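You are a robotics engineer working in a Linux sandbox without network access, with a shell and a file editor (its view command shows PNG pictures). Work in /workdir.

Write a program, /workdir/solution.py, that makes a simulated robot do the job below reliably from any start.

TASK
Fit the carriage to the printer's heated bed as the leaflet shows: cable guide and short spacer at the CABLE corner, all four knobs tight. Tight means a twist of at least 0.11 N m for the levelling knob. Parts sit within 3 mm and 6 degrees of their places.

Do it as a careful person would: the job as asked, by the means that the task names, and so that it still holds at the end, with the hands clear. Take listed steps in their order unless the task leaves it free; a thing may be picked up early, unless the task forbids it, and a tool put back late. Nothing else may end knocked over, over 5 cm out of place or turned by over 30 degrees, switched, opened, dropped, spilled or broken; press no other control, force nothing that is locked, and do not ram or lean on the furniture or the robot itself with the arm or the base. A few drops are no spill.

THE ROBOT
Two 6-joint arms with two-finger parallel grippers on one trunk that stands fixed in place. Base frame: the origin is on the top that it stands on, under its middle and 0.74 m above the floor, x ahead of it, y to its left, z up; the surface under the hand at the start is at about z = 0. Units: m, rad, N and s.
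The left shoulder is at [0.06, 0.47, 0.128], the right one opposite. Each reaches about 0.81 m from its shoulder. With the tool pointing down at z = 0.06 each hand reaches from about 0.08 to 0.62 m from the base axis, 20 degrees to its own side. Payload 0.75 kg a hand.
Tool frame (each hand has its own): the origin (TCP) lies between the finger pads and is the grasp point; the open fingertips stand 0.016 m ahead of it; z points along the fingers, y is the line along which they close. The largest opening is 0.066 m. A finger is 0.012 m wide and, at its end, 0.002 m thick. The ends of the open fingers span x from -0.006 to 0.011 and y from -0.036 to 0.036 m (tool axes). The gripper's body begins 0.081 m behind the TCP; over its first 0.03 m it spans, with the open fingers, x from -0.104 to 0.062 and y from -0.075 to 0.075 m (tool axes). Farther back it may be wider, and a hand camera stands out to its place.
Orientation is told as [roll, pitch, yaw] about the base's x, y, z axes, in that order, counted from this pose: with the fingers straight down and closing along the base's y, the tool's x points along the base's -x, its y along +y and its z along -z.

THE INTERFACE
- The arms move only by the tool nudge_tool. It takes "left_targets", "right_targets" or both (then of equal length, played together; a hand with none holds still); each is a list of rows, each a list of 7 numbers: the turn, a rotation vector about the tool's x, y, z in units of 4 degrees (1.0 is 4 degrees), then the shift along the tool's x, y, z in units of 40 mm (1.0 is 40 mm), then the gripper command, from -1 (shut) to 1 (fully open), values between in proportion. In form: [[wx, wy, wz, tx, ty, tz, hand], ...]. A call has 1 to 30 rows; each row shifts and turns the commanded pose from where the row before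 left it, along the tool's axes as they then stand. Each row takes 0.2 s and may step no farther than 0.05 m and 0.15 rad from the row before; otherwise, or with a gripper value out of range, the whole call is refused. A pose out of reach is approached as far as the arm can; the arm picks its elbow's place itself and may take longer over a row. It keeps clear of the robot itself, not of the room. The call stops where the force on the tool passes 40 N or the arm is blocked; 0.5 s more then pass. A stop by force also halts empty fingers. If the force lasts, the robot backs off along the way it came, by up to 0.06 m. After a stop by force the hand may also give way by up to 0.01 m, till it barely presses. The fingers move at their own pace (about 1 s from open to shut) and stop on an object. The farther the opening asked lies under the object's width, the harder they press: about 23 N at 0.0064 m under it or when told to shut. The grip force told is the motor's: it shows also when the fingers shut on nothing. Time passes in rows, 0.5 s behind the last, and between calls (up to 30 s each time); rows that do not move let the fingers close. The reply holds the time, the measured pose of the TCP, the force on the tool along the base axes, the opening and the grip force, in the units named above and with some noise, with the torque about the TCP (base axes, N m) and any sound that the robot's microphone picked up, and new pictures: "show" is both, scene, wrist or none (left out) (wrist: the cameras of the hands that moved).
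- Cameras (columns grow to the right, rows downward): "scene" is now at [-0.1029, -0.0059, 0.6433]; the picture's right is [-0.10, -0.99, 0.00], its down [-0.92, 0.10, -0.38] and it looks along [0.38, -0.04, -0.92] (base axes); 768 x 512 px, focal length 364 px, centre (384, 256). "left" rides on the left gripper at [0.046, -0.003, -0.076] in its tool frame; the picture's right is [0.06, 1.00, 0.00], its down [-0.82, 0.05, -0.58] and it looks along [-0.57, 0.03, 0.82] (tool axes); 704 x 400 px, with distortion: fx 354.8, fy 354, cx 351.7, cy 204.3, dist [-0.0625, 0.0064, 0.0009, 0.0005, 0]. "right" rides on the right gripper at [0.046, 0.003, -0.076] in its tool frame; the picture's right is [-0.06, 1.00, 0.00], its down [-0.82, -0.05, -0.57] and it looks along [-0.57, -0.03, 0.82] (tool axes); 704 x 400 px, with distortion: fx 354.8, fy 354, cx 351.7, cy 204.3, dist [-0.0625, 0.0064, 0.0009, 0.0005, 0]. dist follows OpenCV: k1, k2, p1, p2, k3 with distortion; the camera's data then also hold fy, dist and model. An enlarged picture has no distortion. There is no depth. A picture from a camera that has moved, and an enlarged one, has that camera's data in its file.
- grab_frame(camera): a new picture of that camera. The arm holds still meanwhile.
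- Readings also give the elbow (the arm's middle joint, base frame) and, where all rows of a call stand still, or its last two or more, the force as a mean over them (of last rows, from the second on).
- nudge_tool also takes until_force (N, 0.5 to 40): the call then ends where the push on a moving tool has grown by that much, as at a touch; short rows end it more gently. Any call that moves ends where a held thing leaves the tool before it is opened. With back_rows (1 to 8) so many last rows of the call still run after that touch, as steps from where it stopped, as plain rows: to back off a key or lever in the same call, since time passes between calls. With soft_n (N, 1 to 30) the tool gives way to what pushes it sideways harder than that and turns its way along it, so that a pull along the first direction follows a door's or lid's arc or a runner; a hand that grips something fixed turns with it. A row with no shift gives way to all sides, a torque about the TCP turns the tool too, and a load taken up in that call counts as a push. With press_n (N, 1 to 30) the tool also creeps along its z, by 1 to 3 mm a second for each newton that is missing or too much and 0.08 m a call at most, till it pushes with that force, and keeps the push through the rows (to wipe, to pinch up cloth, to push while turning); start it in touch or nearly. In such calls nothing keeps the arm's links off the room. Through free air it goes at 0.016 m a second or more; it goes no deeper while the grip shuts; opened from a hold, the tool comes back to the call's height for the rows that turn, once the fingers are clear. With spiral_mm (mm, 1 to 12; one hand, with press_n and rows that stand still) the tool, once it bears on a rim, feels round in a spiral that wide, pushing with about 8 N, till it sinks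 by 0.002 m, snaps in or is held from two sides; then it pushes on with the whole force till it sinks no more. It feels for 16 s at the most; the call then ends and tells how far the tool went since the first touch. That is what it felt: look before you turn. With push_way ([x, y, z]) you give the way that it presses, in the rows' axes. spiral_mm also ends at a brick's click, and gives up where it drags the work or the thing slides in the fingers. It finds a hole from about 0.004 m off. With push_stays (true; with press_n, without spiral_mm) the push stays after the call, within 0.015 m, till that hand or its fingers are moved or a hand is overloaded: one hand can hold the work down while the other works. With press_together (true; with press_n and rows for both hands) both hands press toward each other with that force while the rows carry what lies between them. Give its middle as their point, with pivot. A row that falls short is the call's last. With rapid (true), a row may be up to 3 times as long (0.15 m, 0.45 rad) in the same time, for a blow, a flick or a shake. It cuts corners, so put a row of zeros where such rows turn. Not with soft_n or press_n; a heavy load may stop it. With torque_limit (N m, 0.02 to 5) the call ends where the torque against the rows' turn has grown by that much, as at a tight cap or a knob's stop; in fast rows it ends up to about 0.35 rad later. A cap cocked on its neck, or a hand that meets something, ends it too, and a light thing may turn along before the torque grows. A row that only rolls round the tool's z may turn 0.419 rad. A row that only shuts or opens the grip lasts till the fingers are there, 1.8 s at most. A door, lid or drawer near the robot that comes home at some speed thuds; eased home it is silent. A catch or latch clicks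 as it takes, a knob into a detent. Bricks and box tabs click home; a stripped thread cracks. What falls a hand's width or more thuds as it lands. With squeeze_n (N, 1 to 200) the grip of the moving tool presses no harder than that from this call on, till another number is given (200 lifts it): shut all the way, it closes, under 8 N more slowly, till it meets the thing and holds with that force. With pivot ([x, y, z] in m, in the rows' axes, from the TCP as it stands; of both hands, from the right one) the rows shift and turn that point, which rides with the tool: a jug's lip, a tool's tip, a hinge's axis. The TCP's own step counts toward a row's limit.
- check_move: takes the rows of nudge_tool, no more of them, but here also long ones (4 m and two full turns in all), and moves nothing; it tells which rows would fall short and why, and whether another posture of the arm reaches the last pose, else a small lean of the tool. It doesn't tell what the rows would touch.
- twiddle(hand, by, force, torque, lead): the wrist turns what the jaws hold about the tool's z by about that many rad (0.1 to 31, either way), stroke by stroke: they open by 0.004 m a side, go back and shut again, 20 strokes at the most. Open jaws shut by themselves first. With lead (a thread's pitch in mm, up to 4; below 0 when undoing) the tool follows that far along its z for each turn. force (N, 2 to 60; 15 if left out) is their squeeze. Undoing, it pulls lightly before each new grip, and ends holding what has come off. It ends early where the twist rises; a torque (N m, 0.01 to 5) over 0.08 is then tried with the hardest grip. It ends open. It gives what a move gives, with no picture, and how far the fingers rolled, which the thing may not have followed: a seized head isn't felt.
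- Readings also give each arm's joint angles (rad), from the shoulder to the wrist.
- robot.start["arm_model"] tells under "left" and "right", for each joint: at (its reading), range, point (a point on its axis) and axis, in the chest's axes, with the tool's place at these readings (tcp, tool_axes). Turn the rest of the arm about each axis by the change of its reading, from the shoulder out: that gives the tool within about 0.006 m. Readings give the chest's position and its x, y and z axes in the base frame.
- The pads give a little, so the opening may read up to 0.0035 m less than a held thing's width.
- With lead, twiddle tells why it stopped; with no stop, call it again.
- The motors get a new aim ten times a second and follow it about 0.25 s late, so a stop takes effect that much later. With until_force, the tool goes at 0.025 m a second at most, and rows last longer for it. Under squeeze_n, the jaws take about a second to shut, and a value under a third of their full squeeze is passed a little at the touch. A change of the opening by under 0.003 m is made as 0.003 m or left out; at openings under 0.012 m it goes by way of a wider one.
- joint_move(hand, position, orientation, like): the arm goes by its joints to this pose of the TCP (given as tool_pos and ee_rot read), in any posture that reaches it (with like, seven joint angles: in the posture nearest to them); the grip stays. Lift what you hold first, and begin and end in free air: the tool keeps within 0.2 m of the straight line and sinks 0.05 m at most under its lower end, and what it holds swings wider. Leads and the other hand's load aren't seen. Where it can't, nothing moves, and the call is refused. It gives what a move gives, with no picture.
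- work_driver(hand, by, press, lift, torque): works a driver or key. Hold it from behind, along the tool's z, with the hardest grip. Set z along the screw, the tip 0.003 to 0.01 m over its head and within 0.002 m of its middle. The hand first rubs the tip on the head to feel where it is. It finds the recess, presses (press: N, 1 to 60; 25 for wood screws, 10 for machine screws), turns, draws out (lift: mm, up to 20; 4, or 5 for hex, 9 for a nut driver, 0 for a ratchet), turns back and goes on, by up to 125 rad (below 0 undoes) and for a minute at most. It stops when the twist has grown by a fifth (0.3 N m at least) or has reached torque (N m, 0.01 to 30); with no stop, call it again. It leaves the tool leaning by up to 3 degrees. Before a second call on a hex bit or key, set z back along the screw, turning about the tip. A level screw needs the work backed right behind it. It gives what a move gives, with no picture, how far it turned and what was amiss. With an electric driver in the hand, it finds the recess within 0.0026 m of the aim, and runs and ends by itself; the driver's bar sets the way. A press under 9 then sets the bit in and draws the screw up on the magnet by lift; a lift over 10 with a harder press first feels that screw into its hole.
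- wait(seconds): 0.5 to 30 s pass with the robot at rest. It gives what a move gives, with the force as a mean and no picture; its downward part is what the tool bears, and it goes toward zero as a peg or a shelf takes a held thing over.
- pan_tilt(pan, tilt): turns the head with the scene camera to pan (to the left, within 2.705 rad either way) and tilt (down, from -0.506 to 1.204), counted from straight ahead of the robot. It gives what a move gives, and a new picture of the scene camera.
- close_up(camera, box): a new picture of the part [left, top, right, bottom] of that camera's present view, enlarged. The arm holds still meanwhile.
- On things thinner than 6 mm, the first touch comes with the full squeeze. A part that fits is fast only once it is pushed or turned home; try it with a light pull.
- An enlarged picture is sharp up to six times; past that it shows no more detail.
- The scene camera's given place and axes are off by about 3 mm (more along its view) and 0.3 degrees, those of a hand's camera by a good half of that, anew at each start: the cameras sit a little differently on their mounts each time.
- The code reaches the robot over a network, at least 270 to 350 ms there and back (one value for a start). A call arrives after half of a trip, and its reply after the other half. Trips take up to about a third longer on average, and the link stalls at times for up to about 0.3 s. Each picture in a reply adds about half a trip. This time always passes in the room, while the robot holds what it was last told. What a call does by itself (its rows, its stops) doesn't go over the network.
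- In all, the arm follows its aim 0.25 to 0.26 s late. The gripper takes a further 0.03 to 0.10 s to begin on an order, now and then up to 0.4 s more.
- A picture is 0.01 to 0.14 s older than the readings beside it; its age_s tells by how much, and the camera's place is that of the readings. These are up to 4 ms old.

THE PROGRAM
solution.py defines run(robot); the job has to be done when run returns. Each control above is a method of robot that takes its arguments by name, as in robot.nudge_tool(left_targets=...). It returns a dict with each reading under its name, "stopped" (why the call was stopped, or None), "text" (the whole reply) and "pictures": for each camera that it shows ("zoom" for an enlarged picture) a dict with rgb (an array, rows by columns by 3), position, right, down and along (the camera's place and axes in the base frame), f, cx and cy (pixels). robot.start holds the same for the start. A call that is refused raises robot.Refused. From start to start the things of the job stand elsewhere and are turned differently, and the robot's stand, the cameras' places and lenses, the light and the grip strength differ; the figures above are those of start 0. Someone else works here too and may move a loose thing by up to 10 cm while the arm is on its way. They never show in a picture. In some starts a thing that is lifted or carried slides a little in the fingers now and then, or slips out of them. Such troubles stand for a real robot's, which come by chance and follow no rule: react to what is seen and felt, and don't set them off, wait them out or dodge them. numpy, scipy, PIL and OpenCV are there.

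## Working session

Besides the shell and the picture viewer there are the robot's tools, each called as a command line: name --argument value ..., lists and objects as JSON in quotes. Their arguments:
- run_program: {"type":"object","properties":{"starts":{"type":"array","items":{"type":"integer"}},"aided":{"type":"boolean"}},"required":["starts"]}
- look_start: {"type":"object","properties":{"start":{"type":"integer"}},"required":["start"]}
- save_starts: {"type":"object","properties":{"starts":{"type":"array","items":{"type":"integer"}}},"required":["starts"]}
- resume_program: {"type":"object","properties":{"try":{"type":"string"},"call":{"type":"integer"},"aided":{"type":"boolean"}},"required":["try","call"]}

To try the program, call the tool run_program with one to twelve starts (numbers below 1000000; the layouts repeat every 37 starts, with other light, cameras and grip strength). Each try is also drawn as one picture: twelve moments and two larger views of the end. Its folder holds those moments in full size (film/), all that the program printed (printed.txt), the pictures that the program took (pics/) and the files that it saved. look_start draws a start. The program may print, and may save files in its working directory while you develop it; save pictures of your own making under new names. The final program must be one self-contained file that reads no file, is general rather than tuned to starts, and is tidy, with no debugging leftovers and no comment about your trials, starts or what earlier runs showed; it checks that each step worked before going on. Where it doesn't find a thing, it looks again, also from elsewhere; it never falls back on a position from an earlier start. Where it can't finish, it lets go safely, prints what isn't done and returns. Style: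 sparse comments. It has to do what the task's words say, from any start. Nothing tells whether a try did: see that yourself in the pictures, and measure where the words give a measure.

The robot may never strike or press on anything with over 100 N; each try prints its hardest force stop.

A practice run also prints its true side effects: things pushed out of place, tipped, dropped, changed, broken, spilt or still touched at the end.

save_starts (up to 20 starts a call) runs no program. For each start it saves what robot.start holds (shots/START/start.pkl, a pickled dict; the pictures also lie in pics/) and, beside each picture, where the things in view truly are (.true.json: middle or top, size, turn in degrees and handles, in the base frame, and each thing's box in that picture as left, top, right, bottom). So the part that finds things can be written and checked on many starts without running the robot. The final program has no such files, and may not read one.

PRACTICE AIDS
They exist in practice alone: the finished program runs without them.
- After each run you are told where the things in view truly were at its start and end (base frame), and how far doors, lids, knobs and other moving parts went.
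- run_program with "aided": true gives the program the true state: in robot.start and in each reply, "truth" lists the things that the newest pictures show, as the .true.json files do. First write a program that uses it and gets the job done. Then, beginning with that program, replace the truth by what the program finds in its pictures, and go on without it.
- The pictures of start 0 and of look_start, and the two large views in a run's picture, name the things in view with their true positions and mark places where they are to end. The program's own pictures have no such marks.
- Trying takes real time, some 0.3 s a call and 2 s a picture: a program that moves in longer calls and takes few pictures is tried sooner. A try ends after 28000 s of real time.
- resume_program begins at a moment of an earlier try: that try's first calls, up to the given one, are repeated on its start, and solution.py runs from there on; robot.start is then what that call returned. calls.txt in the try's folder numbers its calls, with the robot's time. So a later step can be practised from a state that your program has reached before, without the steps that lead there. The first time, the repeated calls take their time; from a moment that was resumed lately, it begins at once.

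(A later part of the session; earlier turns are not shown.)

```bash
cd /workdir && ls && wc -l src/*.py dev/*.py && cat src/a_geom.py src/b_shapes.py src/c_view.py
```

```text
ckpt
dev
pics
runs
shots
solution.py
src
start0
    87 src/a_geom.py
    69 src/b_shapes.py
   180 src/c_view.py
   143 src/d_models.py
   258 src/e_arm.py
    99 src/f_find.py
   363 src/g_job.py
    90 src/z_dev.py
    33 dev/base.py
    94 dev/bedfit0.py
    11 dev/build.py
    28 dev/c1.py
    39 dev/d2.py
    25 dev/d3.py
    22 dev/d4.py
    30 dev/dims.py
    20 dev/e1.py
    33 dev/e2.py
    29 dev/e3.py
    48 dev/e4.py
    36 dev/g1.py
    24 dev/g2.py
    20 dev/g3.py
    28 dev/g4.py
     7 dev/k1.py
    24 dev/kin0.py
    43 dev/lib.py
    13 dev/mont.py
    10 dev/r1.py
    19 dev/t1.py
    24 dev/t2.py
    24 dev/t3.py
    47 dev/trial.py
    47 dev/trial_knob.py
    34 dev/vis0.py
  2101 total
"""Fits the cable guide, the spacers, the carriage and the levelling knobs to a printer's heated bed."""
import cv2
import numpy as np
from scipy.optimize import least_squares
from scipy.spatial.transform import Rotation

cv2.setNumThreads(1)
MM = 0.001
EX, EY, EZ = np.eye(3)
DOWN = np.diag([-1.0, 1.0, -1.0])


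class Trouble(Exception):
    """A step could not be done."""


# ---------------------------------------------------------------- poses

def turn(vector):
    return Rotation.from_rotvec(vector).as_matrix()


def turn_of(matrix):
    return Rotation.from_matrix(matrix).as_rotvec()


def pose(place=(0, 0, 0), axes=None):
    T = np.eye(4)
    T[:3, 3] = place
    if axes is not None:
        T[:3, :3] = axes
    return T


def inv(T):
    return pose(-T[:3, 3] @ T[:3, :3], T[:3, :3].T)


def at(T, points):
    return np.asarray(points, float) @ T[:3, :3].T + T[:3, 3]


def nudged(T, twist):
    return T @ pose(twist[:3], turn(twist[3:]))


def twist_of(T):
    return np.r_[T[:3, 3], turn_of(T[:3, :3])]


def norm(v):
    return np.linalg.norm(v, axis=-1)


def unit(v):
    return v / (norm(v)[..., None] + 1e-12)


def angle(a, b):
    return np.arctan2(norm(np.cross(a, b)), np.dot(a, b))


def swing(a, b):
    """The smallest turn that takes direction a to direction b."""
    return turn(unit(np.cross(a, b)) * angle(a, b))


def heading(T):
    return np.arctan2(T[1, 0], T[0, 0])


def tilt(T):
    return angle(T[:3, 2], EZ)


def levelled(T, about=(0, 0, 0)):
    R = swing(T[:3, 2], EZ) @ T[:3, :3]
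    return pose(at(T, about) - R @ about, R)


def above(T, height):
    return pose(EZ * height) @ T


def wrap(a, period=2 * np.pi):
    return (a + period / 2) % period - period / 2


# ---------------------------------------------------------------- shapes (given in mm, origin under the bore)

def slab(outline, z0, z1):
    return [np.c_[outline, np.full(len(outline), z)] for z in (z0, z1)]


def box(x0, x1, y0, y1, z0, z1):
    return slab([[x0, y0], [x1, y0], [x1, y1], [x0, y1]], z0, z1)


def disc(radius, z0, z1, x=0, y=0, top=None, sides=36):
    a = np.linspace(0, 2 * np.pi, sides, endpoint=False)
    ring = np.c_[np.cos(a), np.sin(a), 0 * a]
    return [ring * radius + [x, y, z0], ring * (top or radius) + [x, y, z1]]


def circle(radius, z, x=0, y=0):
    return disc(radius, z, z, x, y, sides=20)[0]


class Shape:
    """A union of convex solids, each between a low and a high outline, with points along its edges and further rims."""

    def __init__(self, solids, rims=(), step=1.5):
        edges, planes, self.first, self.corners = [], [], [], []

        def edge(a, b, n1, n2, smooth=False):
            count = max(1, round(norm(b - a) / MM / step))
            edges.extend(np.r_[a + (b - a) * (k + 0.5) / count, unit(b - a), n1, n2, smooth] for k in range(count))

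        for low, high in solids:
            low, high = low * MM, high * MM
            normals = unit(np.cross(np.roll(low, -1, 0) - low, high - low) / MM ** 2)
            self.first.append(len(planes))
            self.corners.append(np.vstack([low, high]))
            planes += [np.r_[n, n @ p] for n, p in zip([*normals, EZ, -EZ], [*low, high[0], low[0]])]
            for i, n in enumerate(normals):
                j = (i + 1) % len(low)
                edge(high[i], high[j], n, EZ)
                edge(low[i], low[j], n, -EZ)
                edge(low[i], high[i], n, normals[i - 1], len(low) > 8)
        self.planes, edges = np.array(planes), np.array(edges)
        p, n1, n2 = edges[:, :3], edges[:, 6:9], edges[:, 9:12]
        edges = list(edges[np.minimum(self.distance(p + (0.5 * n1 - 0.15 * n2) * MM), self.distance(p + (0.5 * n2 - 0.15 * n1) * MM)) > 0])
        for rim in rims:
            for a, b in zip(rim * MM, np.roll(rim, -1, 0) * MM):
                edge(a, b, 2 * EZ, 2 * EZ)
        self.edges = np.array(edges)
        self.hull = np.vstack(self.corners)
        self.middle = (self.hull.min(0) + self.hull.max(0)) / 2
        self.radius = norm(self.hull - self.middle).max()

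    def distance(self, points):
        return np.maximum.reduceat(points @ self.planes[:, :3].T - self.planes[:, 3], self.first, 1).min(1)

    def seen_from(self, eye):
        """Visible edge points, their tangents and outward directions, and whether they lie on the outline."""
        p, t, n1, n2, smooth = np.split(self.edges, [3, 6, 9, 12], 1)
        f1, f2 = ((eye - p) * n1).sum(1) > 0, ((eye - p) * n2).sum(1) > 0
        keep = (f1 != f2) | (f1 & f2 & (smooth[:, 0] == 0))
        p, t, out = p[keep], t[keep], (n1 + n2)[keep]
        slope = (p + 0.28 * MM * out - eye) @ self.planes[:, :3].T + 1e-12
        reach = (self.planes[:, 3] - self.planes[:, :3] @ eye) / slope
        enter = np.maximum.reduceat(np.where(slope < 0, reach, -np.inf), self.first, 1)
        hit = enter < np.minimum.reduceat(np.where(slope > 0, reach, np.inf), self.first, 1)
        shown = ~(hit & (enter < 1)).any(1)
        return p[shown], t[shown], unit(out[shown]), ~hit.any(1)[shown]


# ---------------------------------------------------------------- pictures

class View:
    """A picture with its camera; points are given in the camera's axes."""

    def __init__(self, picture):
        self.rgb = cv2.GaussianBlur(np.asarray(picture["rgb"], np.float32), (0, 0), 0.7)
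        axes = np.array([picture["right"], picture["down"], picture["along"]]).T
        self.pose = pose(picture["position"], turn(turn_of(axes)))
        self.f = np.array([picture["f"], picture.get("fy", picture["f"])])
        self.c = np.array([picture["cx"], picture["cy"]]) - 0.5
        self.k = np.array(picture.get("dist", np.zeros(5)), float)
        self.size = np.array(self.rgb.shape[1::-1])
        self.free = np.zeros(self.rgb.shape[:2], np.uint8)
        self.free[2:-2, 2:-2] = 1
        self.layers = {}

    def layer(self, measure):
        if measure not in self.layers:
            self.layers[measure] = np.asarray(measure(*cv2.split(self.rgb)), np.float32)
        return self.layers[measure]

    def pixel(self, X):
        x = X[..., :2] / np.maximum(X[..., 2:], 0.005)
        r2 = np.minimum((x ** 2).sum(-1, keepdims=True), 2.5)
        a, b, k = x[..., :1], x[..., 1:], self.k
        skew = np.concatenate([2 * k[2] * a * b + k[3] * (r2 + 2 * a * a), k[2] * (r2 + 2 * b * b) + 2 * k[3] * a * b], -1)
        return (x * (1 + k[0] * r2 + k[1] * r2 * r2) + skew) * self.f + self.c

    def ground(self, uv, z):
        """Where the rays through these pixels meet the level z, in the base frame."""
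        uv = np.asarray(uv, float)
        X = np.concatenate([(uv - self.c) / self.f, np.ones_like(uv[..., :1])], -1)
        for _ in range(6):
            X[..., :2] += (uv - self.pixel(X)) / self.f
        ray = X @ self.pose[:3, :3].T
        return self.pose[:3, 3] + ray * (z - self.pose[2, 3]) / np.minimum(ray[..., 2:], -0.05)

    def cover(self, T, shape, margin=0):
        """The pixels that a shape at T takes up."""
        mask = np.zeros_like(self.free)
        for corners in shape.corners:
            uv = np.clip(self.pixel(at(T, corners)), -2e4, 2e4)
            cv2.fillConvexPoly(mask, cv2.convexHull(np.round(uv).astype(np.int32)), 1)
        return cv2.dilate(mask, np.ones((2 * margin + 1,) * 2, np.uint8)) > 0


def sample(image, uv):
    flat = uv.reshape(len(uv), -1, 2).astype(np.float32)
    found = cv2.remap(image, flat[..., 0], flat[..., 1], cv2.INTER_LINEAR, borderMode=cv2.BORDER_REPLICATE)
    return found.reshape(uv.shape[:-1] + image.shape[2:])


def ramp(value, low, high):
    return np.clip((value - low) / (high - low), 0, 1)


def light(r, g, b):
    return np.log((r + g + b) / 3 + 15)


def colour(r, g, b):
    return np.dstack([r, g, b]) / 100


def cool(r, g, b):
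    """1 on grey, blue or black things, 0 on wood."""
    return ramp((r - b) / (r + g + b + 60), 0.10, -0.015)


def teal(r, g, b):
    return ramp(((g + b) / 2 - r) / (r + g + b + 40), -0.04, 0.12)


def reddish(r, g, b):
    return ramp((r - g) / (r + g + 25), 0.12, 0.30)


# ---------------------------------------------------------------- fitting shapes to pictures

def across(view, T, points, tangents, outward):
    """Edge points that lie in the picture, with their pixels, outward normals and pixels per metre."""
    X = at(T, points)
    uv = view.pixel(X)
    along = unit(view.pixel(at(T, points + tangents * 1e-4)) - uv)
    normal = np.c_[along[:, 1], -along[:, 0]]
    scale = ((view.pixel(at(T, points + outward * 1e-4)) - uv) * normal).sum(1) * 1e4
    keep = (X[:, 2] > 0.03) & (norm(X[:, :2]) < 1.45 * X[:, 2]) & ((uv > 0) & (uv < view.size - 1)).all(1)
    keep[keep] = view.free[uv[keep, 1].astype(int), uv[keep, 0].astype(int)] > 0
    return points[keep], uv[keep], (normal * np.where(scale < 0, -1, 1)[:, None])[keep], abs(scale[keep])


def profiles(view, image, uv, normal, offsets, spread):
    line = uv[:, None] + normal[:, None] * offsets[..., None]
    side = np.c_[-normal[:, 1], normal[:, 0]][:, None] * spread
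    return sum(sample(image, line + k * side) for k in (-1, 0, 1)) / 3, sample(view.free, line)


def find_edges(view, T, edges, measure, reach, width, least, ridge=False, innermost=False):
    """Rows of (point, normal, pixel found, weight) for steps down, ridges or, in colour, any steps."""
    points, uv, normal, _ = across(view, T, *edges)
    if not len(points):
        return np.zeros((0, 8))
    step = max(0.5, width / 4)
    half, span = round(width / step), int(reach / step) + 1
    values, free = profiles(view, view.layer(measure), uv, normal, np.arange(-span - half, span + half + 1) * step, 1.5)
    x = np.linspace(-2.2, 2.2, 2 * half + 1)
    kernel = (1 - 2 * x * x) * np.exp(-x * x) if ridge else -x * np.exp(-x * x / 2)
    kernel -= kernel.mean()
    windows = np.lib.stride_tricks.sliding_window_view
    answer = windows(values, len(x), axis=1) @ (kernel / kernel[kernel > 0].sum())
    answer = (norm(answer) if answer.ndim == 3 else answer) * windows(free, len(x), axis=1).min(2)
    peaks = answer[:, 1:-1] * (answer[:, 1:-1] >= answer[:, :-2]) * (answer[:, 1:-1] > answer[:, 2:])
    if innermost:
        i = (peaks > np.maximum(least, 0.3 * peaks.max(1, keepdims=True))).argmax(1)
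    else:
        i = (peaks / (1 + (np.arange(1 - span, span) / span) ** 2)).argmax(1)
    left, top, right = (answer[np.arange(len(i)), i + k] for k in range(3))
    shift = (i + 1 - span + 0.5 * (left - right) / np.minimum(left - 2 * top + right, -1e-9)) * step
    good = (top >= np.maximum(left, right)) & (np.minimum(left, right) > 0) & (top > least)
    return np.c_[points, normal, uv + normal * np.where(good, shift, 0)[:, None], good * np.minimum(top / least / 2, 1)]


def misses(view, T, rows):
    return ((rows[:, 5:7] - view.pixel(at(T, rows[:, :3]))) * rows[:, 3:5]).sum(1)


def agreement(view, T, rows, pixels):
    """The share of the edge points that were found where the pose puts them."""
    return ((abs(misses(view, T, rows)) < pixels) & (rows[:, 7] > 0)).sum() / (len(rows) + 5)


def adjust(view, T, rows, noise, guess, doubt, pivot):
    """Robust pose from edge rows, held toward a guess that may be off by doubt (m, rad) about the pivot."""
    stiff = np.diag(1 / np.repeat(doubt, 3) ** 2)
    about = pose(pivot)
    for _ in range(3):
        X = at(T, rows[:, :3])
        uv = view.pixel(X)
        slope = np.stack([((view.pixel(X + e * 1e-5) - uv) * rows[:, 3:5]).sum(1) * 1e5 for e in np.eye(3)], 1)
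        J = np.c_[slope, np.cross(X - pivot, slope)]
        miss = ((rows[:, 5:7] - uv) * rows[:, 3:5]).sum(1)
        weight = rows[:, 7] / (noise * (1 + (miss / noise) ** 2)) ** 2
        off = twist_of(inv(about) @ T @ inv(guess) @ about)
        change = np.linalg.solve(J.T @ (J * weight[:, None]) + stiff, J.T @ (weight * miss) - stiff @ off)
        T = nudged(about, change) @ inv(about) @ T
    return T


def fit_part(view, kind, guess, reach, doubt, tinted=True):
    """Pose of a part in the camera's axes, sought within reach (m) of the guess, and how well it agrees."""
    T, pivot = guess, at(guess, kind.face.middle)
    scale = view.f[0] / pivot[2]
    finest = max(3, 0.5 * MM * scale)
    for span in [s for s in reach * scale * 0.62 ** np.arange(8) if s > finest] + [finest, finest]:
        *edges, outline = kind.face.seen_from(inv(T)[:3, 3])
        rim = [e[outline] for e in edges]
        coarse = span > 1.7 * finest
        if kind.face is not kind.shape:
            rows = find_edges(view, T, rim, colour, span, 2.5, 0.07, innermost=True)
        elif tinted:
            rows = find_edges(view, T, rim, kind.tint, span, max(3, span / 3), 0.2)
        else:
            rows = find_edges(view, T, edges, colour, span, max(3, span / 4), 0.07)
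        if not coarse:
            rows[:, 7] *= 0.15 if kind.face is kind.shape else 1
            fine = find_edges(view, T, edges, colour, span, 2.5, 0.05)
            rows = np.vstack([rows, fine])
        T = adjust(view, T, rows, span / 3, guess, doubt, pivot)
    return T, agreement(view, T, fine, finest * 0.5)


def overlap(view, kind, T):
    """How well the part's colour fills its outline, and only that."""
    inside = view.cover(T, kind.shape)
    near = view.cover(T, kind.shape, round(4 * MM * view.f[0] / T[2, 3])) & (view.free > 0)
    tint = view.layer(kind.tint)[near]
    return tint[inside[near]].sum() / (np.maximum(tint, inside[near]).sum() + 1)
```

```bash
cd /workdir && cat src/d_models.py src/f_find.py
```

```text
# ---------------------------------------------------------------- the things of the job

class Kind:
    """A kind of part: its shape, its colour, the face whose edges are fitted, and how it is gripped."""

    def __init__(self, name, shape, tint, width, grip, face=None, period=0):
        self.name, self.shape, self.tint, self.face = name, shape, tint, face or shape
        self.width, self.grip, self.period = width * MM, np.array(grip) * MM, period


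def spacer_shape(height):
    solids = [disc(7.3, 0, 0.6, top=8), disc(8, 0.6, height - 0.9), disc(8, height - 0.9, height, top=7.3)]
    return Shape(solids, [circle(3.2, height), circle(2.4, height - 1.1)])


def carriage_shape():
    solids, rims = [box(-36, 36, -52, 52, 0, 3), box(-9, 9, -22, 22, 2, 17.9)], [box(-9.3, 9.3, -22.4, 22.4, 3, 3)[0]]
    for i, j in CORNERS:
        arm = np.array([[22, 52], [36, 35], [79.5, 69.3], [70.5, 80.7]]) * [i, j]
        wheel = dict(x=23 * i, y=40 * j, sides=24)
        solids += [slab(arm[::i * j], 0, 3), disc(8.9, 0, 3, 75 * i, 75 * j, sides=24),
                   disc(12.3, 6.4, 12, **wheel), disc(12.3, 12, 15.1, top=9.2, **wheel)]
        rims += [circle(2.5, 2.2, 75 * i, 75 * j), circle(3.5, 17, 23 * i, 40 * j)]
    return Shape(solids, rims, 3)


CORNERS = [(-1, 1), (1, 1), (1, -1), (-1, -1)]  # in the bed's axes, the CABLE corner first
SCREWS = [np.array([i, j, 0]) * 0.075 for i, j in CORNERS]
BED_TOP, SCREW_TIP = 0.004, 0.038
STRIPE = 0.005335
BED = Shape([box(-100, 100, -100, 100, 0, 4)], step=50)
FITTINGS = Shape([box(-56, -30, 83, 102, 0, 14)] + [disc(3, 4, 39, 75 * i, 75 * j, sides=6) for i, j in CORNERS], step=50)
GUIDE = Kind("cable guide", Shape([disc(9, 0.1, 3.7), box(-8.9, 8.9, 5.1, 27, 0.1, 3.7), box(-8.9, 8.9, 25.7, 39.9, -3.9, 3.7),
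                                   box(-8.9, -6.2, 14.2, 39.9, 3, 14.8), box(6.2, 8.9, 14.2, 39.9, 3, 14.8)], [circle(2.3, 3.6)]),
             teal, 18, (0, 21, 3), period=2 * np.pi)
SHORT = Kind("short spacer", spacer_shape(14), cool, 16, (0, 0, 3.5))
LONG = Kind("long spacer", spacer_shape(18), reddish, 16, (0, 0, 4.5))
CARRIAGE = Kind("carriage", carriage_shape(), cool, 18, (0, 0, 6.5), period=np.pi)
KNOB = Kind("knob", Shape([disc(19.6, 5.5, 14, top=19), disc(8, 0, 6)]), reddish, 40, (0, 0, 4),
            Shape([disc(18.8, 13.9, 14, sides=48)], [circle(2.05, 13.3), circle(2.8, 14)], 2.5))


def on_bed(x, y, outward):
    outward = np.broadcast_to(outward, (len(x), 3))
    return np.c_[x, y, np.full(len(x), BED_TOP)], np.cross(EZ, outward), outward


def bed_rim():
    along = np.linspace(-0.098, 0.098, 80)
    sides = [[e @ turn(EZ * k * np.pi / 2) for e in on_bed(along, 0 * along + 0.1, EY)] for k in range(4)]
    return [np.vstack(e) for e in zip(*sides)]


def bed_stripes():
    x, y = (g.ravel() for g in np.meshgrid(-0.08765 + STRIPE * np.arange(34), np.linspace(-0.082, 0.082, 25)))
    plain = ~((abs(x) < 0.05) & (y < -0.052)) & ~((x < -0.045) & (y > 0.04))
    return on_bed(x[plain], y[plain], EX)


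def bed_ring():
    out = disc(1, 0, 0, sides=40)[0]
    return on_bed(-0.0752 + 0.01545 * out[:, 0], 0.0752 + 0.01545 * out[:, 1], out)


RIM, STRIPES, RING = bed_rim(), bed_stripes(), bed_ring()


def blue(r, g, b):
    return (b - r) / (np.median(r + g + b) / 3 + 20)


def find_stripes(view, T):
    points, uv, normal, scale = across(view, T, *STRIPES)
    period = scale * STRIPE
    if not len(points):
        return np.zeros((0, 8))
    s = np.linspace(-1, 1, 24, endpoint=False) + 1 / 24
    window = np.cos(s * np.pi / 2) ** 2 / 12
    values, free = profiles(view, view.layer(light), uv, normal, s * period[:, None], 3)
    values = values - (values @ window)[:, None] - np.outer(values @ (window * s), s) / (window @ s ** 2)
    wave = values @ (window * np.exp(2j * np.pi * s))
    purity = 2 * abs(wave) ** 2 / (values ** 2 @ window + 1e-9)
    found = uv + normal * (np.angle(wave) / (2 * np.pi) * period)[:, None]
    return np.c_[points, normal, found, purity * (purity > 0.5)][(free.min(1) > 0) & (period > 6)]


def rim_contrast(view, T):
    inner, outer = (view.pixel(at(T, RIM[0] + side * RIM[2])) for side in (-0.007, 0.007))
    seen = sample(view.free, inner) & sample(view.free, outer)
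    return (sample(view.layer(cool), inner) - sample(view.layer(cool), outer)) @ seen / (seen.sum() + 30)


def fit_bed(view, guess, reach, doubt, pivot):
    """Pose of the bed in the camera's axes from its rim, stripes and ring, and how well it agrees."""
    T, free = guess, view.free
    scale = view.f[0] / abs(inv(T)[2, 3])
    finest = max(2.5, 0.7 * MM * scale)
    for span in [s for s in reach * scale * 0.6 ** np.arange(9) if s > 1.3 * finest] + [1.3 * finest, finest, finest]:
        coarse = span > 1.3 * finest
        view.free = free if span > 3 * finest else free & ~view.cover(T, FITTINGS, 2)
        sets = [find_edges(view, T, RIM, cool if coarse else blue, span, max(3, span / 4), 0.2 if coarse else 0.08)]
        if not coarse:
            sets += [find_stripes(view, T) * ([1] * 7 + [0.5]),
                     find_edges(view, T, RING, light, span, max(3, 2.2 * MM * scale), 0.15, ridge=True)]
        T = adjust(view, T, np.vstack(sets), span / (2.5 if coarse else 4), guess, doubt, pivot)
    view.free = free
    return T, [agreement(view, T, rows, finest * 0.5) for rows in sets]


# ---------------------------------------------------------------- the fingers in a hand's camera

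TIP = 0.016  # how far the fingertips stand ahead of the TCP


def finger_outline():
    corners = np.array([[12.7, 46.3, -9.3], [8, 33.6, 16], [8, 33, 16], [-1.8, 33, 16], [-8.4, 33, -20.3]]) * MM
    runs = [(np.linspace(a, b, 12)[1:-1], unit(b - a), out)
            for a, b, out in zip(corners[[0, 2, 3]], corners[[1, 3, 4]], [EX, EZ, -EX])]
    half = [np.vstack([np.broadcast_to(run[k], (10, 3)) for run in runs]) for k in range(3)]
    return [np.vstack([e, e * [1, -1, 1]]) for e in half]


def dark(r, g, b):
    return -np.sqrt(r + g + b) / 10


def fit_mount(view, mount):
    """Where the camera sits on the open hand, from the outline of the fingertips."""
    T = guess = inv(mount)
    for span in (18, 12, 7, 4, 3, 3):
        rows = find_edges(view, T, finger_outline(), dark, span, 3, 0.1)
        T = adjust(view, T, rows, span / 3, guess, (0.003, 0.002), np.zeros(3))
    return inv(T), agreement(view, T, rows, 1)


def hide_fingers(view, mount, width):
    outline = np.array([[10, -0.5, 17.5], [-4, -0.5, 17.5], [-20, -0.5, -55], [-20, 90, -55], [23, 90, -40],
                        [21.5, 24, -40], [10, 2, 17.5]]) * MM + EY * width / 2
    for side in (1, -1):
        dense = np.vstack([np.linspace(a, b, 8) for a, b in zip(outline, np.roll(outline, -1, 0))]) * [1, side, 1]
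        cv2.fillPoly(view.free, [np.round(view.pixel(at(inv(mount), dense))).astype(np.int32)], 0)


# ---------------------------------------------------------------- finding things

CELL = 0.0025
MAP_CORNER, MAP_CELLS = np.array([-0.15, -0.65]), (360, 520)


def table_map(view, measure, z):
    """A layer of the picture as seen from straight above."""
    x, y = np.meshgrid(*[MAP_CORNER[k] + CELL * np.arange(MAP_CELLS[k]) for k in (0, 1)], indexing="ij")
    return sample(view.layer(measure), view.pixel(at(inv(view.pose), np.dstack([x, y, 0 * x + z]))))


def footprint(outlines, yaw, half):
    mask = np.zeros((2 * half + 1,) * 2, np.uint8)
    for corners in outlines:
        cells = (corners @ turn(EZ * yaw).T)[:, 1::-1] / CELL + half
        cv2.fillConvexPoly(mask, cv2.convexHull(np.round(cells * 8).astype(np.int32)), 1, shift=3)
    return mask


def seek(image, inner, outer, yaws, half):
    """The pose on the table at which the map is highest in the inner outlines and lowest in the outer ones."""
    best = -1, None
    for yaw in yaws:
        inside = footprint(inner, yaw, half)
        around = footprint(outer, yaw, half) if outer else cv2.dilate(inside, np.ones((9, 9), np.uint8))
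        around = around > inside
        kernel = (inside / inside.sum() - around / around.sum()).astype(np.float32)
        _, score, _, cell = cv2.minMaxLoc(cv2.filter2D(image, -1, kernel, borderType=cv2.BORDER_REPLICATE))
        if score > best[0]:
            best = score, pose([*(MAP_CORNER + CELL * np.array(cell[::-1])), 0], turn(EZ * yaw))
    return best


def paper(r, g, b):
    return ramp(b / np.median(b), 1.0, 1.35) * ramp((r - b) / (r + g + b + 60), 0.09, 0.04)


def seek_leaflet(view):
    """The middle of the foot of the leaflet's stand, x pointing into it."""
    face, table = ([np.vstack(box(x0, x1, -215, 215, 0, 0)) * MM] for x0, x1 in ((0, 20), (-20, 0)))
    wide = [np.vstack(box(0, 20, -240, 240, 0, 0)) * MM]
    score, T = seek(table_map(view, paper, 0), face, table + wide, np.radians(np.arange(-40, 41, 2)), 100)
    return T if score > 0.3 else None


def blobs(view, kind):
    """Places in the base frame where a spot has this part's colour and size."""
    r, g, b = cv2.split(view.rgb)
    mask = (view.layer(kind.tint) > 0.45) & (view.free > 0)
    if kind is SHORT:
        mask &= (view.layer(teal) < 0.6) & (b > 0.45 * np.median(b))
    mask = mask.astype(np.uint8)
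    cv2.drawContours(mask, cv2.findContours(mask, cv2.RETR_EXTERNAL, cv2.CHAIN_APPROX_SIMPLE)[0], -1, 1, -1)
    _, labels, stats, middles = cv2.connectedComponentsWithStats(mask)
    depth = cv2.distanceTransform(np.pad(mask, 1), cv2.DIST_L2, 5)[1:-1, 1:-1].copy()
    places = []
    for _ in range(60):
        _, radius, _, (u, v) = cv2.minMaxLoc(depth)
        place = view.ground([u, v], 0.016)
        per_metre = view.f[0] / at(inv(view.pose), place)[2]
        if radius < 3:
            break
        spot = cv2.circle(np.zeros_like(mask), (u, v), int(radius), 1, -1) > 0
        cv2.circle(depth, (u, v), int(radius * 1.6), 0, -1)
        size, area = radius / per_metre / MM, stats[labels[v, u], 4] / (per_metre * MM) ** 2
        yellowish = (g - b)[spot].mean() > 0.16 * (r - b)[spot].mean()
        if kind is GUIDE and 5 < size < 20 and 300 < area < 1600:
            places.append(view.ground(middles[labels[v, u]], 0.014))
            depth[labels == labels[v, u]] = 0
        elif (kind is KNOB and 6 < size < 25 and 350 < area < 6500 and not yellowish
              or kind is LONG and 5.5 < size < 12 and yellowish or kind is SHORT and 5.5 < size < 12 and area < 520):
            if kind is not KNOB or all(norm(place - other) > 0.028 for other in places):
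                places.append(place)
    return places


def attitudes(kind):
    """Ways in which a part may lie the right way up."""
    if kind is GUIDE:
        return [turn(EZ * yaw) @ turn(EX * 0.15) for yaw in np.arange(12) * np.pi / 6]
    return [np.eye(3)] + [turn(0.4 * way) for way in (EX, -EX, EY, -EY)] * (kind is KNOB)


def identify(view, kind, guesses, reach=0.006):
    """The best fit from these guesses in the base frame, and its merit (about 1 for a sure one)."""
    best = None, 0
    for guess in guesses:
        T, agreed = fit_part(view, kind, inv(view.pose) @ guess, reach, (0.015, 0.35))
        merit = (agreed + 2 * overlap(view, kind, T)) / 2.7 if T[2, 3] > 0.04 else 0
        if merit > best[1]:
            best = view.pose @ T, merit
    return best


def lying_at(kind, place, ways):
    return [pose(place - R @ kind.shape.middle, R) for R in ways]
```

```bash
cd /workdir && cat src/e_arm.py
```

```text
# ---------------------------------------------------------------- the arms

JOINTS = [0, 1, 3, 4, 5, 6]
FULL_OPENING = 0.066
CARRY = 0.09  # height of the TCP on the way
ROLL_LIMIT = 2.9
SLACK = np.radians([1.5, 1, 1.2, 4, 2.5, 4])  # how far the joints' readings may be off
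SAG = np.array([0, -18, -12, 0, 8, 0]) * MM  # how far the aim must lead each joint against the arm's weight
DRAG = np.array([2, 20, 8, 4, 6, 3]) * MM  # and against its friction
HAND = np.array([[x, y, z] for z in (-70, -115) for x, y in [(-35, -75), (0, -76), (35, -75), (38, -38), (62, -12), (62, 12),
                 (38, 38), (35, 75), (0, 76), (-35, 75), (-38, 38), (-38, -38)]]
                + [[x, y, -85] for x in (-70, -104) for y in (-30, 0, 30)]) * MM


def fingers(opening):
    """Points on the last part of the fingers, in the tool's axes."""
    return np.array([[x, side * (opening / 2 / MM + y), z] for side in (1, -1) for x in (-3, 3, 9)
                     for y, z in [(0, 16), (2, 16), (4.5, 11), (7, 6), (10, -1), (13, -9), (22, -25)]]) * MM


class Room:
    """What the hands must keep off: the head's leaning pole, the arms' feet and the leaflet's stand."""

    def __init__(self):
        self.posts = [(np.array([0.025, 0.0]), np.array([-0.25, 0.0]), 0.04)]
        self.leaflet = None

    def post_gap(self, points):
        return min(norm(points[:, :2] - foot - lean * points[:, 2:]).min() - radius for foot, lean, radius in self.posts)

    def leaflet_gap(self, points):
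        if self.leaflet is None:
            return np.inf
        x, y, z = at(inv(self.leaflet), points).T
        return np.maximum(0.34 * z - 0.94 * x, abs(y) - 0.23).min()


class Arm:
    """One arm. Joint readings plus a bias give the true pose; the aim is what the motors were last told."""

    def __init__(self, robot, side, room):
        self.robot, self.side, self.room = robot, side, room
        model, chest = robot.start["arm_model"][side], np.array(robot.start["chest position"])
        self.home, self.limits = np.array(model["at"])[JOINTS], np.array(model["range"])[JOINTS]
        self.points, self.axes = np.array(model["point"])[JOINTS] + chest, unit(np.array(model["axis"])[JOINTS])
        self.rest = pose(model["tcp"] + chest, turn(turn_of(np.transpose(model["tool_axes"]))))
        self.limits[2, 0] = 0.35
        self.limits[5] = -ROLL_LIMIT, ROLL_LIMIT
        self.shoulder = self.points[1]
        self.outward = np.sign(self.shoulder[1])
        room.posts.append((self.shoulder[:2], np.zeros(2), 0.095))
        self.bias, self.trim = np.zeros(6), np.zeros(6)
        self.read(robot.start)
        self.aim, self.opening, self.parked = self.q, FULL_OPENING, False
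        self.lens = View(robot.start["pictures"][side])
        self.mount = self.told_mount = inv(self.tool()) @ self.lens.pose
        self.bed = self.kind = self.held = None

    def chain(self, q):
        T, axes, points = np.eye(4), [], []
        for axis, point, change in zip(self.axes, self.points, q - self.home):
            axes.append(T[:3, :3] @ axis)
            points.append(at(T, point))
            R = cv2.Rodrigues(axis * change)[0]
            T = T @ pose(point - R @ point, R)
        T = T @ self.rest
        return T, np.c_[np.cross(axes, T[:3, 3] - points), axes].T

    def tool(self, q=None):
        return self.chain((self.q if q is None else q) + self.bias)[0]

    def distance(self, T):
        return norm(T[:2, 3] - self.shoulder[:2])

    def solve(self, T, q=None):
        """The joint readings at which the tool truly stands at T, or None."""
        if q is None:
            swivel = np.arctan2(*(T[:3, 3] - self.shoulder)[1::-1])
            roll = wrap(heading(T @ pose(axes=DOWN)) - swivel)
            q = np.array([swivel * np.sign(self.axes[0, 2]), 0.3, 1.6, 0, 1.25, roll * np.sign(self.axes[5, 2])])
        for _ in range(15):
            now, J = self.chain(q + self.bias)
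            error = np.r_[T[:3, 3] - now[:3, 3], cv2.Rodrigues(T[:3, :3] @ now[:3, :3].T)[0][:, 0]]
            if abs(error).max() < 2e-5:
                return q
            step = np.linalg.solve(J.T @ J + 1e-7 * np.eye(6), J.T @ error)
            q = np.clip(q + step / max(1, abs(step).max() / 0.5), *self.limits.T)
        return None

    def gap(self, q):
        """How near the hand comes to anything, truly or as the robot believes."""
        points = np.vstack([HAND, fingers(self.opening)[::7]])
        if self.held is not None:
            points = np.vstack([points, at(self.held, self.kind.shape.hull[::5])])
        true, believed = at(self.tool(q), points), at(self.chain(q)[0], HAND)
        return min(self.room.leaflet_gap(true), self.room.post_gap(np.vstack([true[:len(HAND)], believed])))

    def read(self, reply):
        self.reply, self.width = reply, reply[self.side + "_width"]
        self.q = np.array(reply[self.side + "_joint angles"])[JOINTS]
        self.refine(pose(reply[self.side + "_tool_pos"], Rotation.from_euler("xyz", reply[self.side + "_ee_rot"]).as_matrix() @ DOWN))
        self.force = np.array(reply[self.side + "_contact_force"])  #D
        note_reply(self)  #D

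    def refine(self, told):
        T, J = self.chain(self.q)
        finer = np.r_[told[:3, 3] - T[:3, 3], turn_of(told[:3, :3] @ T[:3, :3].T)]
        self.q = self.q + np.linalg.solve(J.T @ J + 1e-4 * np.eye(6), J.T @ finer)

    def sync(self):
        """Makes the aim known again, after a call that the robot ended or steered by itself."""
        self.aim = self.q + SAG
        T = self.chain(self.aim)[0]
        self.read(self.robot.joint_move(hand=self.side, position=T[:3, 3].tolist(), like=np.insert(self.aim, 2, 0).tolist(),
                                        orientation=Rotation.from_matrix(T[:3, :3] @ DOWN).as_euler("xyz").tolist()))

    def play(self, path, **options):
        """Moves the aim through these joint angles; False if the robot stopped on the way."""
        rows, before = [], self.chain(self.aim)[0]
        grip = min(2 * self.opening / FULL_OPENING - 1, 1)
        for goal in path:
            whole = twist_of(inv(before) @ self.chain(goal)[0])
            rolls = np.allclose(goal[:5], self.aim[:5], atol=1e-9, rtol=0)
            count = int(max(norm(whole[:3]) / 0.04, abs(goal - self.aim)[5] / 0.4 if rolls else norm(whole[3:]) / 0.135)) + 1
            for q in np.linspace(self.aim, goal, count + 1)[1:]:
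                after = self.chain(q)[0]
                step = twist_of(inv(before) @ after) * [not rolls, not rolls, not rolls, not rolls, not rolls, 1]
                rows.append([*(step[3:] / np.radians(4)).tolist(), *(step[:3] / 0.04).tolist(), float(grip)])
                before = after
            self.aim = goal
        self.parked = False
        for first in range(0, len(rows), 30):
            self.read(self.robot.nudge_tool(**{self.side + "_targets": rows[first:first + 30]}, **options))
            if not self.reply["text"].startswith("time_s"): note("   TEXT " + self.reply["text"].split("time_s")[0], 1)  #D
            if self.reply["stopped"] or first + 30 >= len(rows) and norm(self.chain(self.q)[0][:3, 3] - before[:3, 3]) > 0.05:
                note(f"   STOPPED {self.reply['stopped']} :: {self.reply['text'][:200]!r}")  #D
                self.sync()
                return False
        return True

    def follow(self, path):
        return self.play([b + SAG + DRAG * np.clip((b - a) / 0.002, -1, 1) for a, b in zip(path, path[1:])])

    def grip(self, opening, **options):
        if opening != self.opening:
            self.opening = opening
            self.play([self.aim], **options)

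    def line(self, T, start=None, step=0.015):
        """Joint angles along a straight way to T, as far as the arm reaches."""
        q = self.q if start is None else start
        origin = self.tool(q)
        way = twist_of(inv(origin) @ T)
        path = [q]
        for share in np.linspace(0, 1, int(np.ceil(max(norm(way[:3]) / step, norm(way[3:]) / 0.1) - 0.01)) + 1)[1:]:
            q = self.solve(nudged(origin, way * share), q)
            if q is None:
                break
            path.append(q)
        return path

    def raised(self, q, height):
        T = self.tool(q)
        return self.line(above(T, max(height - T[2, 3], 0)), q, 0.015)

    def sweep(self, stops):
        """An eased way through these joint angles, and how near it comes to anything."""
        path = []
        for a, b in zip(stops, stops[1:]):
            length = max(norm(self.tool(a)[:3, 3] - self.tool(b)[:3, 3]) / 0.03, abs(b - a).max() / 0.11)
            s = np.linspace(0, 1, int(length) + 2)[1:]
            path += [a + (b - a) * share for share in s - 0.4 * np.sin(2 * np.pi * s) / (2 * np.pi)]
        path = [self.raised(q, min(self.tool(stops[0])[2, 3], self.tool(stops[-1])[2, 3]))[-1] for q in path]
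        return path, min(self.gap(q) for q in path)

    def travel(self, T, height=CARRY):
        """Goes up, across and down to this pose."""
        goal = self.solve(T)
        if goal is None:
            raise Trouble(f"the {self.side} arm does not reach there")
        for _ in range(3):
            up, down = self.raised(self.q, height), self.raised(goal, height)[::-1]
            wanted = min(0.025, self.gap(up[-1]), self.gap(down[0])) - 0.003
            path, gap = self.sweep([up[-1], down[0]])
            if gap < wanted:
                hub = self.solve(pose((0.22, 0.2 * self.outward, max(height, 0.11)), DOWN))
                detour = self.sweep([up[-1], np.r_[hub[:5], up[-1][5]], np.r_[hub[:5], down[0][5]], down[0]])
                note(f"   detour {gap:.3f} -> {detour[1]:.3f}", 1)  #D
                path = detour[0] if detour[1] > gap else path
            if self.follow(up + path + down[1:]):
                return
            self.check_load()
            self.shift(EZ * 0.04)
        raise Trouble(f"the {self.side} arm is blocked on its way")

    def shift(self, way, step=0.005):
        return self.follow(self.line(pose(way) @ self.tool(), step=step))

    def park(self):
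        if not self.parked:
            self.travel(pose((0.27, 0.48 * self.outward, 0.2), DOWN), 0.12)
            self.parked = True

    def check_load(self):
        if self.kind and self.width < self.kind.width - 0.007:
            name, self.kind, self.held = self.kind.name, None, None
            raise Trouble(f"the {name} is not in the fingers")

    def settle(self, T, point, tolerance, twist=0.03, tries=6):
        """Brings a point of the tool to its place over the table, always easing in from one side against the friction."""
        goal = self.solve(T, self.q)
        if goal is None:
            raise Trouble(f"the {self.side} arm does not reach there")
        sinking = np.linalg.solve(self.chain(goal + self.bias)[1], np.r_[-EZ, 0, 0, 0])
        away = np.array([0.02, 0.07, 0.03, 0.04, 0.03, 0.03])
        away[[2, 4]] *= np.where(sinking[[2, 4]] < 0, -1, 1)
        for attempt in range(tries):
            aim = goal + SAG + DRAG * np.sign(away) + self.trim
            self.play([aim - away * share for share in (0.6, 1, 1, 0.6, 0.35, 0.2, 0.1, 0.03, 0, 0)])
            self.check_load()
            miss = at(self.tool(), point) - at(T, point)
            spin = turn_of(self.tool()[:3, :3] @ T[:3, :3].T)
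            note(f"   settle {attempt} miss {miss * 1e3} spin {np.degrees(spin)} dq {(goal - self.q) * 1e3} trim {self.trim * 1e3} sg {np.sign(away)}", 2)  #D
            self.trim = np.clip(self.trim + (goal - self.q) * (0.8 if attempt == 0 and norm(miss) > 0.003 else 0.45), -0.03, 0.03)
            if norm(miss[:2]) < tolerance and abs(miss[2]) < 0.002 and abs(spin[2]) < twist:
                break

    def slide(self, way, push=0.006):
        """Shifts the settled tool, leading it by up to push beyond the goal; returns by how much it fell short."""
        origin, lead, length = self.tool(), self.aim - self.q, norm(way)
        path, extra = self.line(pose(way) @ origin, step=0.003), 0
        while True:
            moved = self.play([q + lead for q in path[1:] + path[-1:]])
            short = length - (self.tool()[:3, 3] - origin[:3, 3]) @ unit(way)
            note(f"   slide {way * 1e3} extra {extra * 1e3:.1f} went {(self.tool()[:3, 3] - origin[:3, 3]) * 1e3} F {self.force}", 2)  #D
            if not moved or short < 0.001 or extra >= push:
                return short
            extra = min(extra + min(short, 0.004), push)
            path = self.line(pose(unit(way) * (length + extra)) @ origin, path[-1])

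    def look(self, point=None, span=400):
        """A picture from the hand: whole, or so many pixels wide about a point in the tool's axes."""
        if point is None:
            reply = self.robot.grab_frame(camera=self.side)
        else:
            reply = close_up(self.robot, self.side, self.lens, at(inv(self.mount), point), span)
        view = View(next(iter(reply["pictures"].values())))
        self.refine(view.pose @ inv(self.told_mount))
        view.pose = self.tool() @ self.mount
        hide_fingers(view, self.mount, self.width)
        return view


def close_up(robot, camera, whole, point, span):
    size = np.minimum(whole.size * span / whole.size[0], whole.size)
    corner = np.clip(whole.pixel(point) - size / 2, 0, whole.size - size)
    return robot.close_up(camera=camera, box=[int(v) for v in (*corner, *(corner + size))])
```

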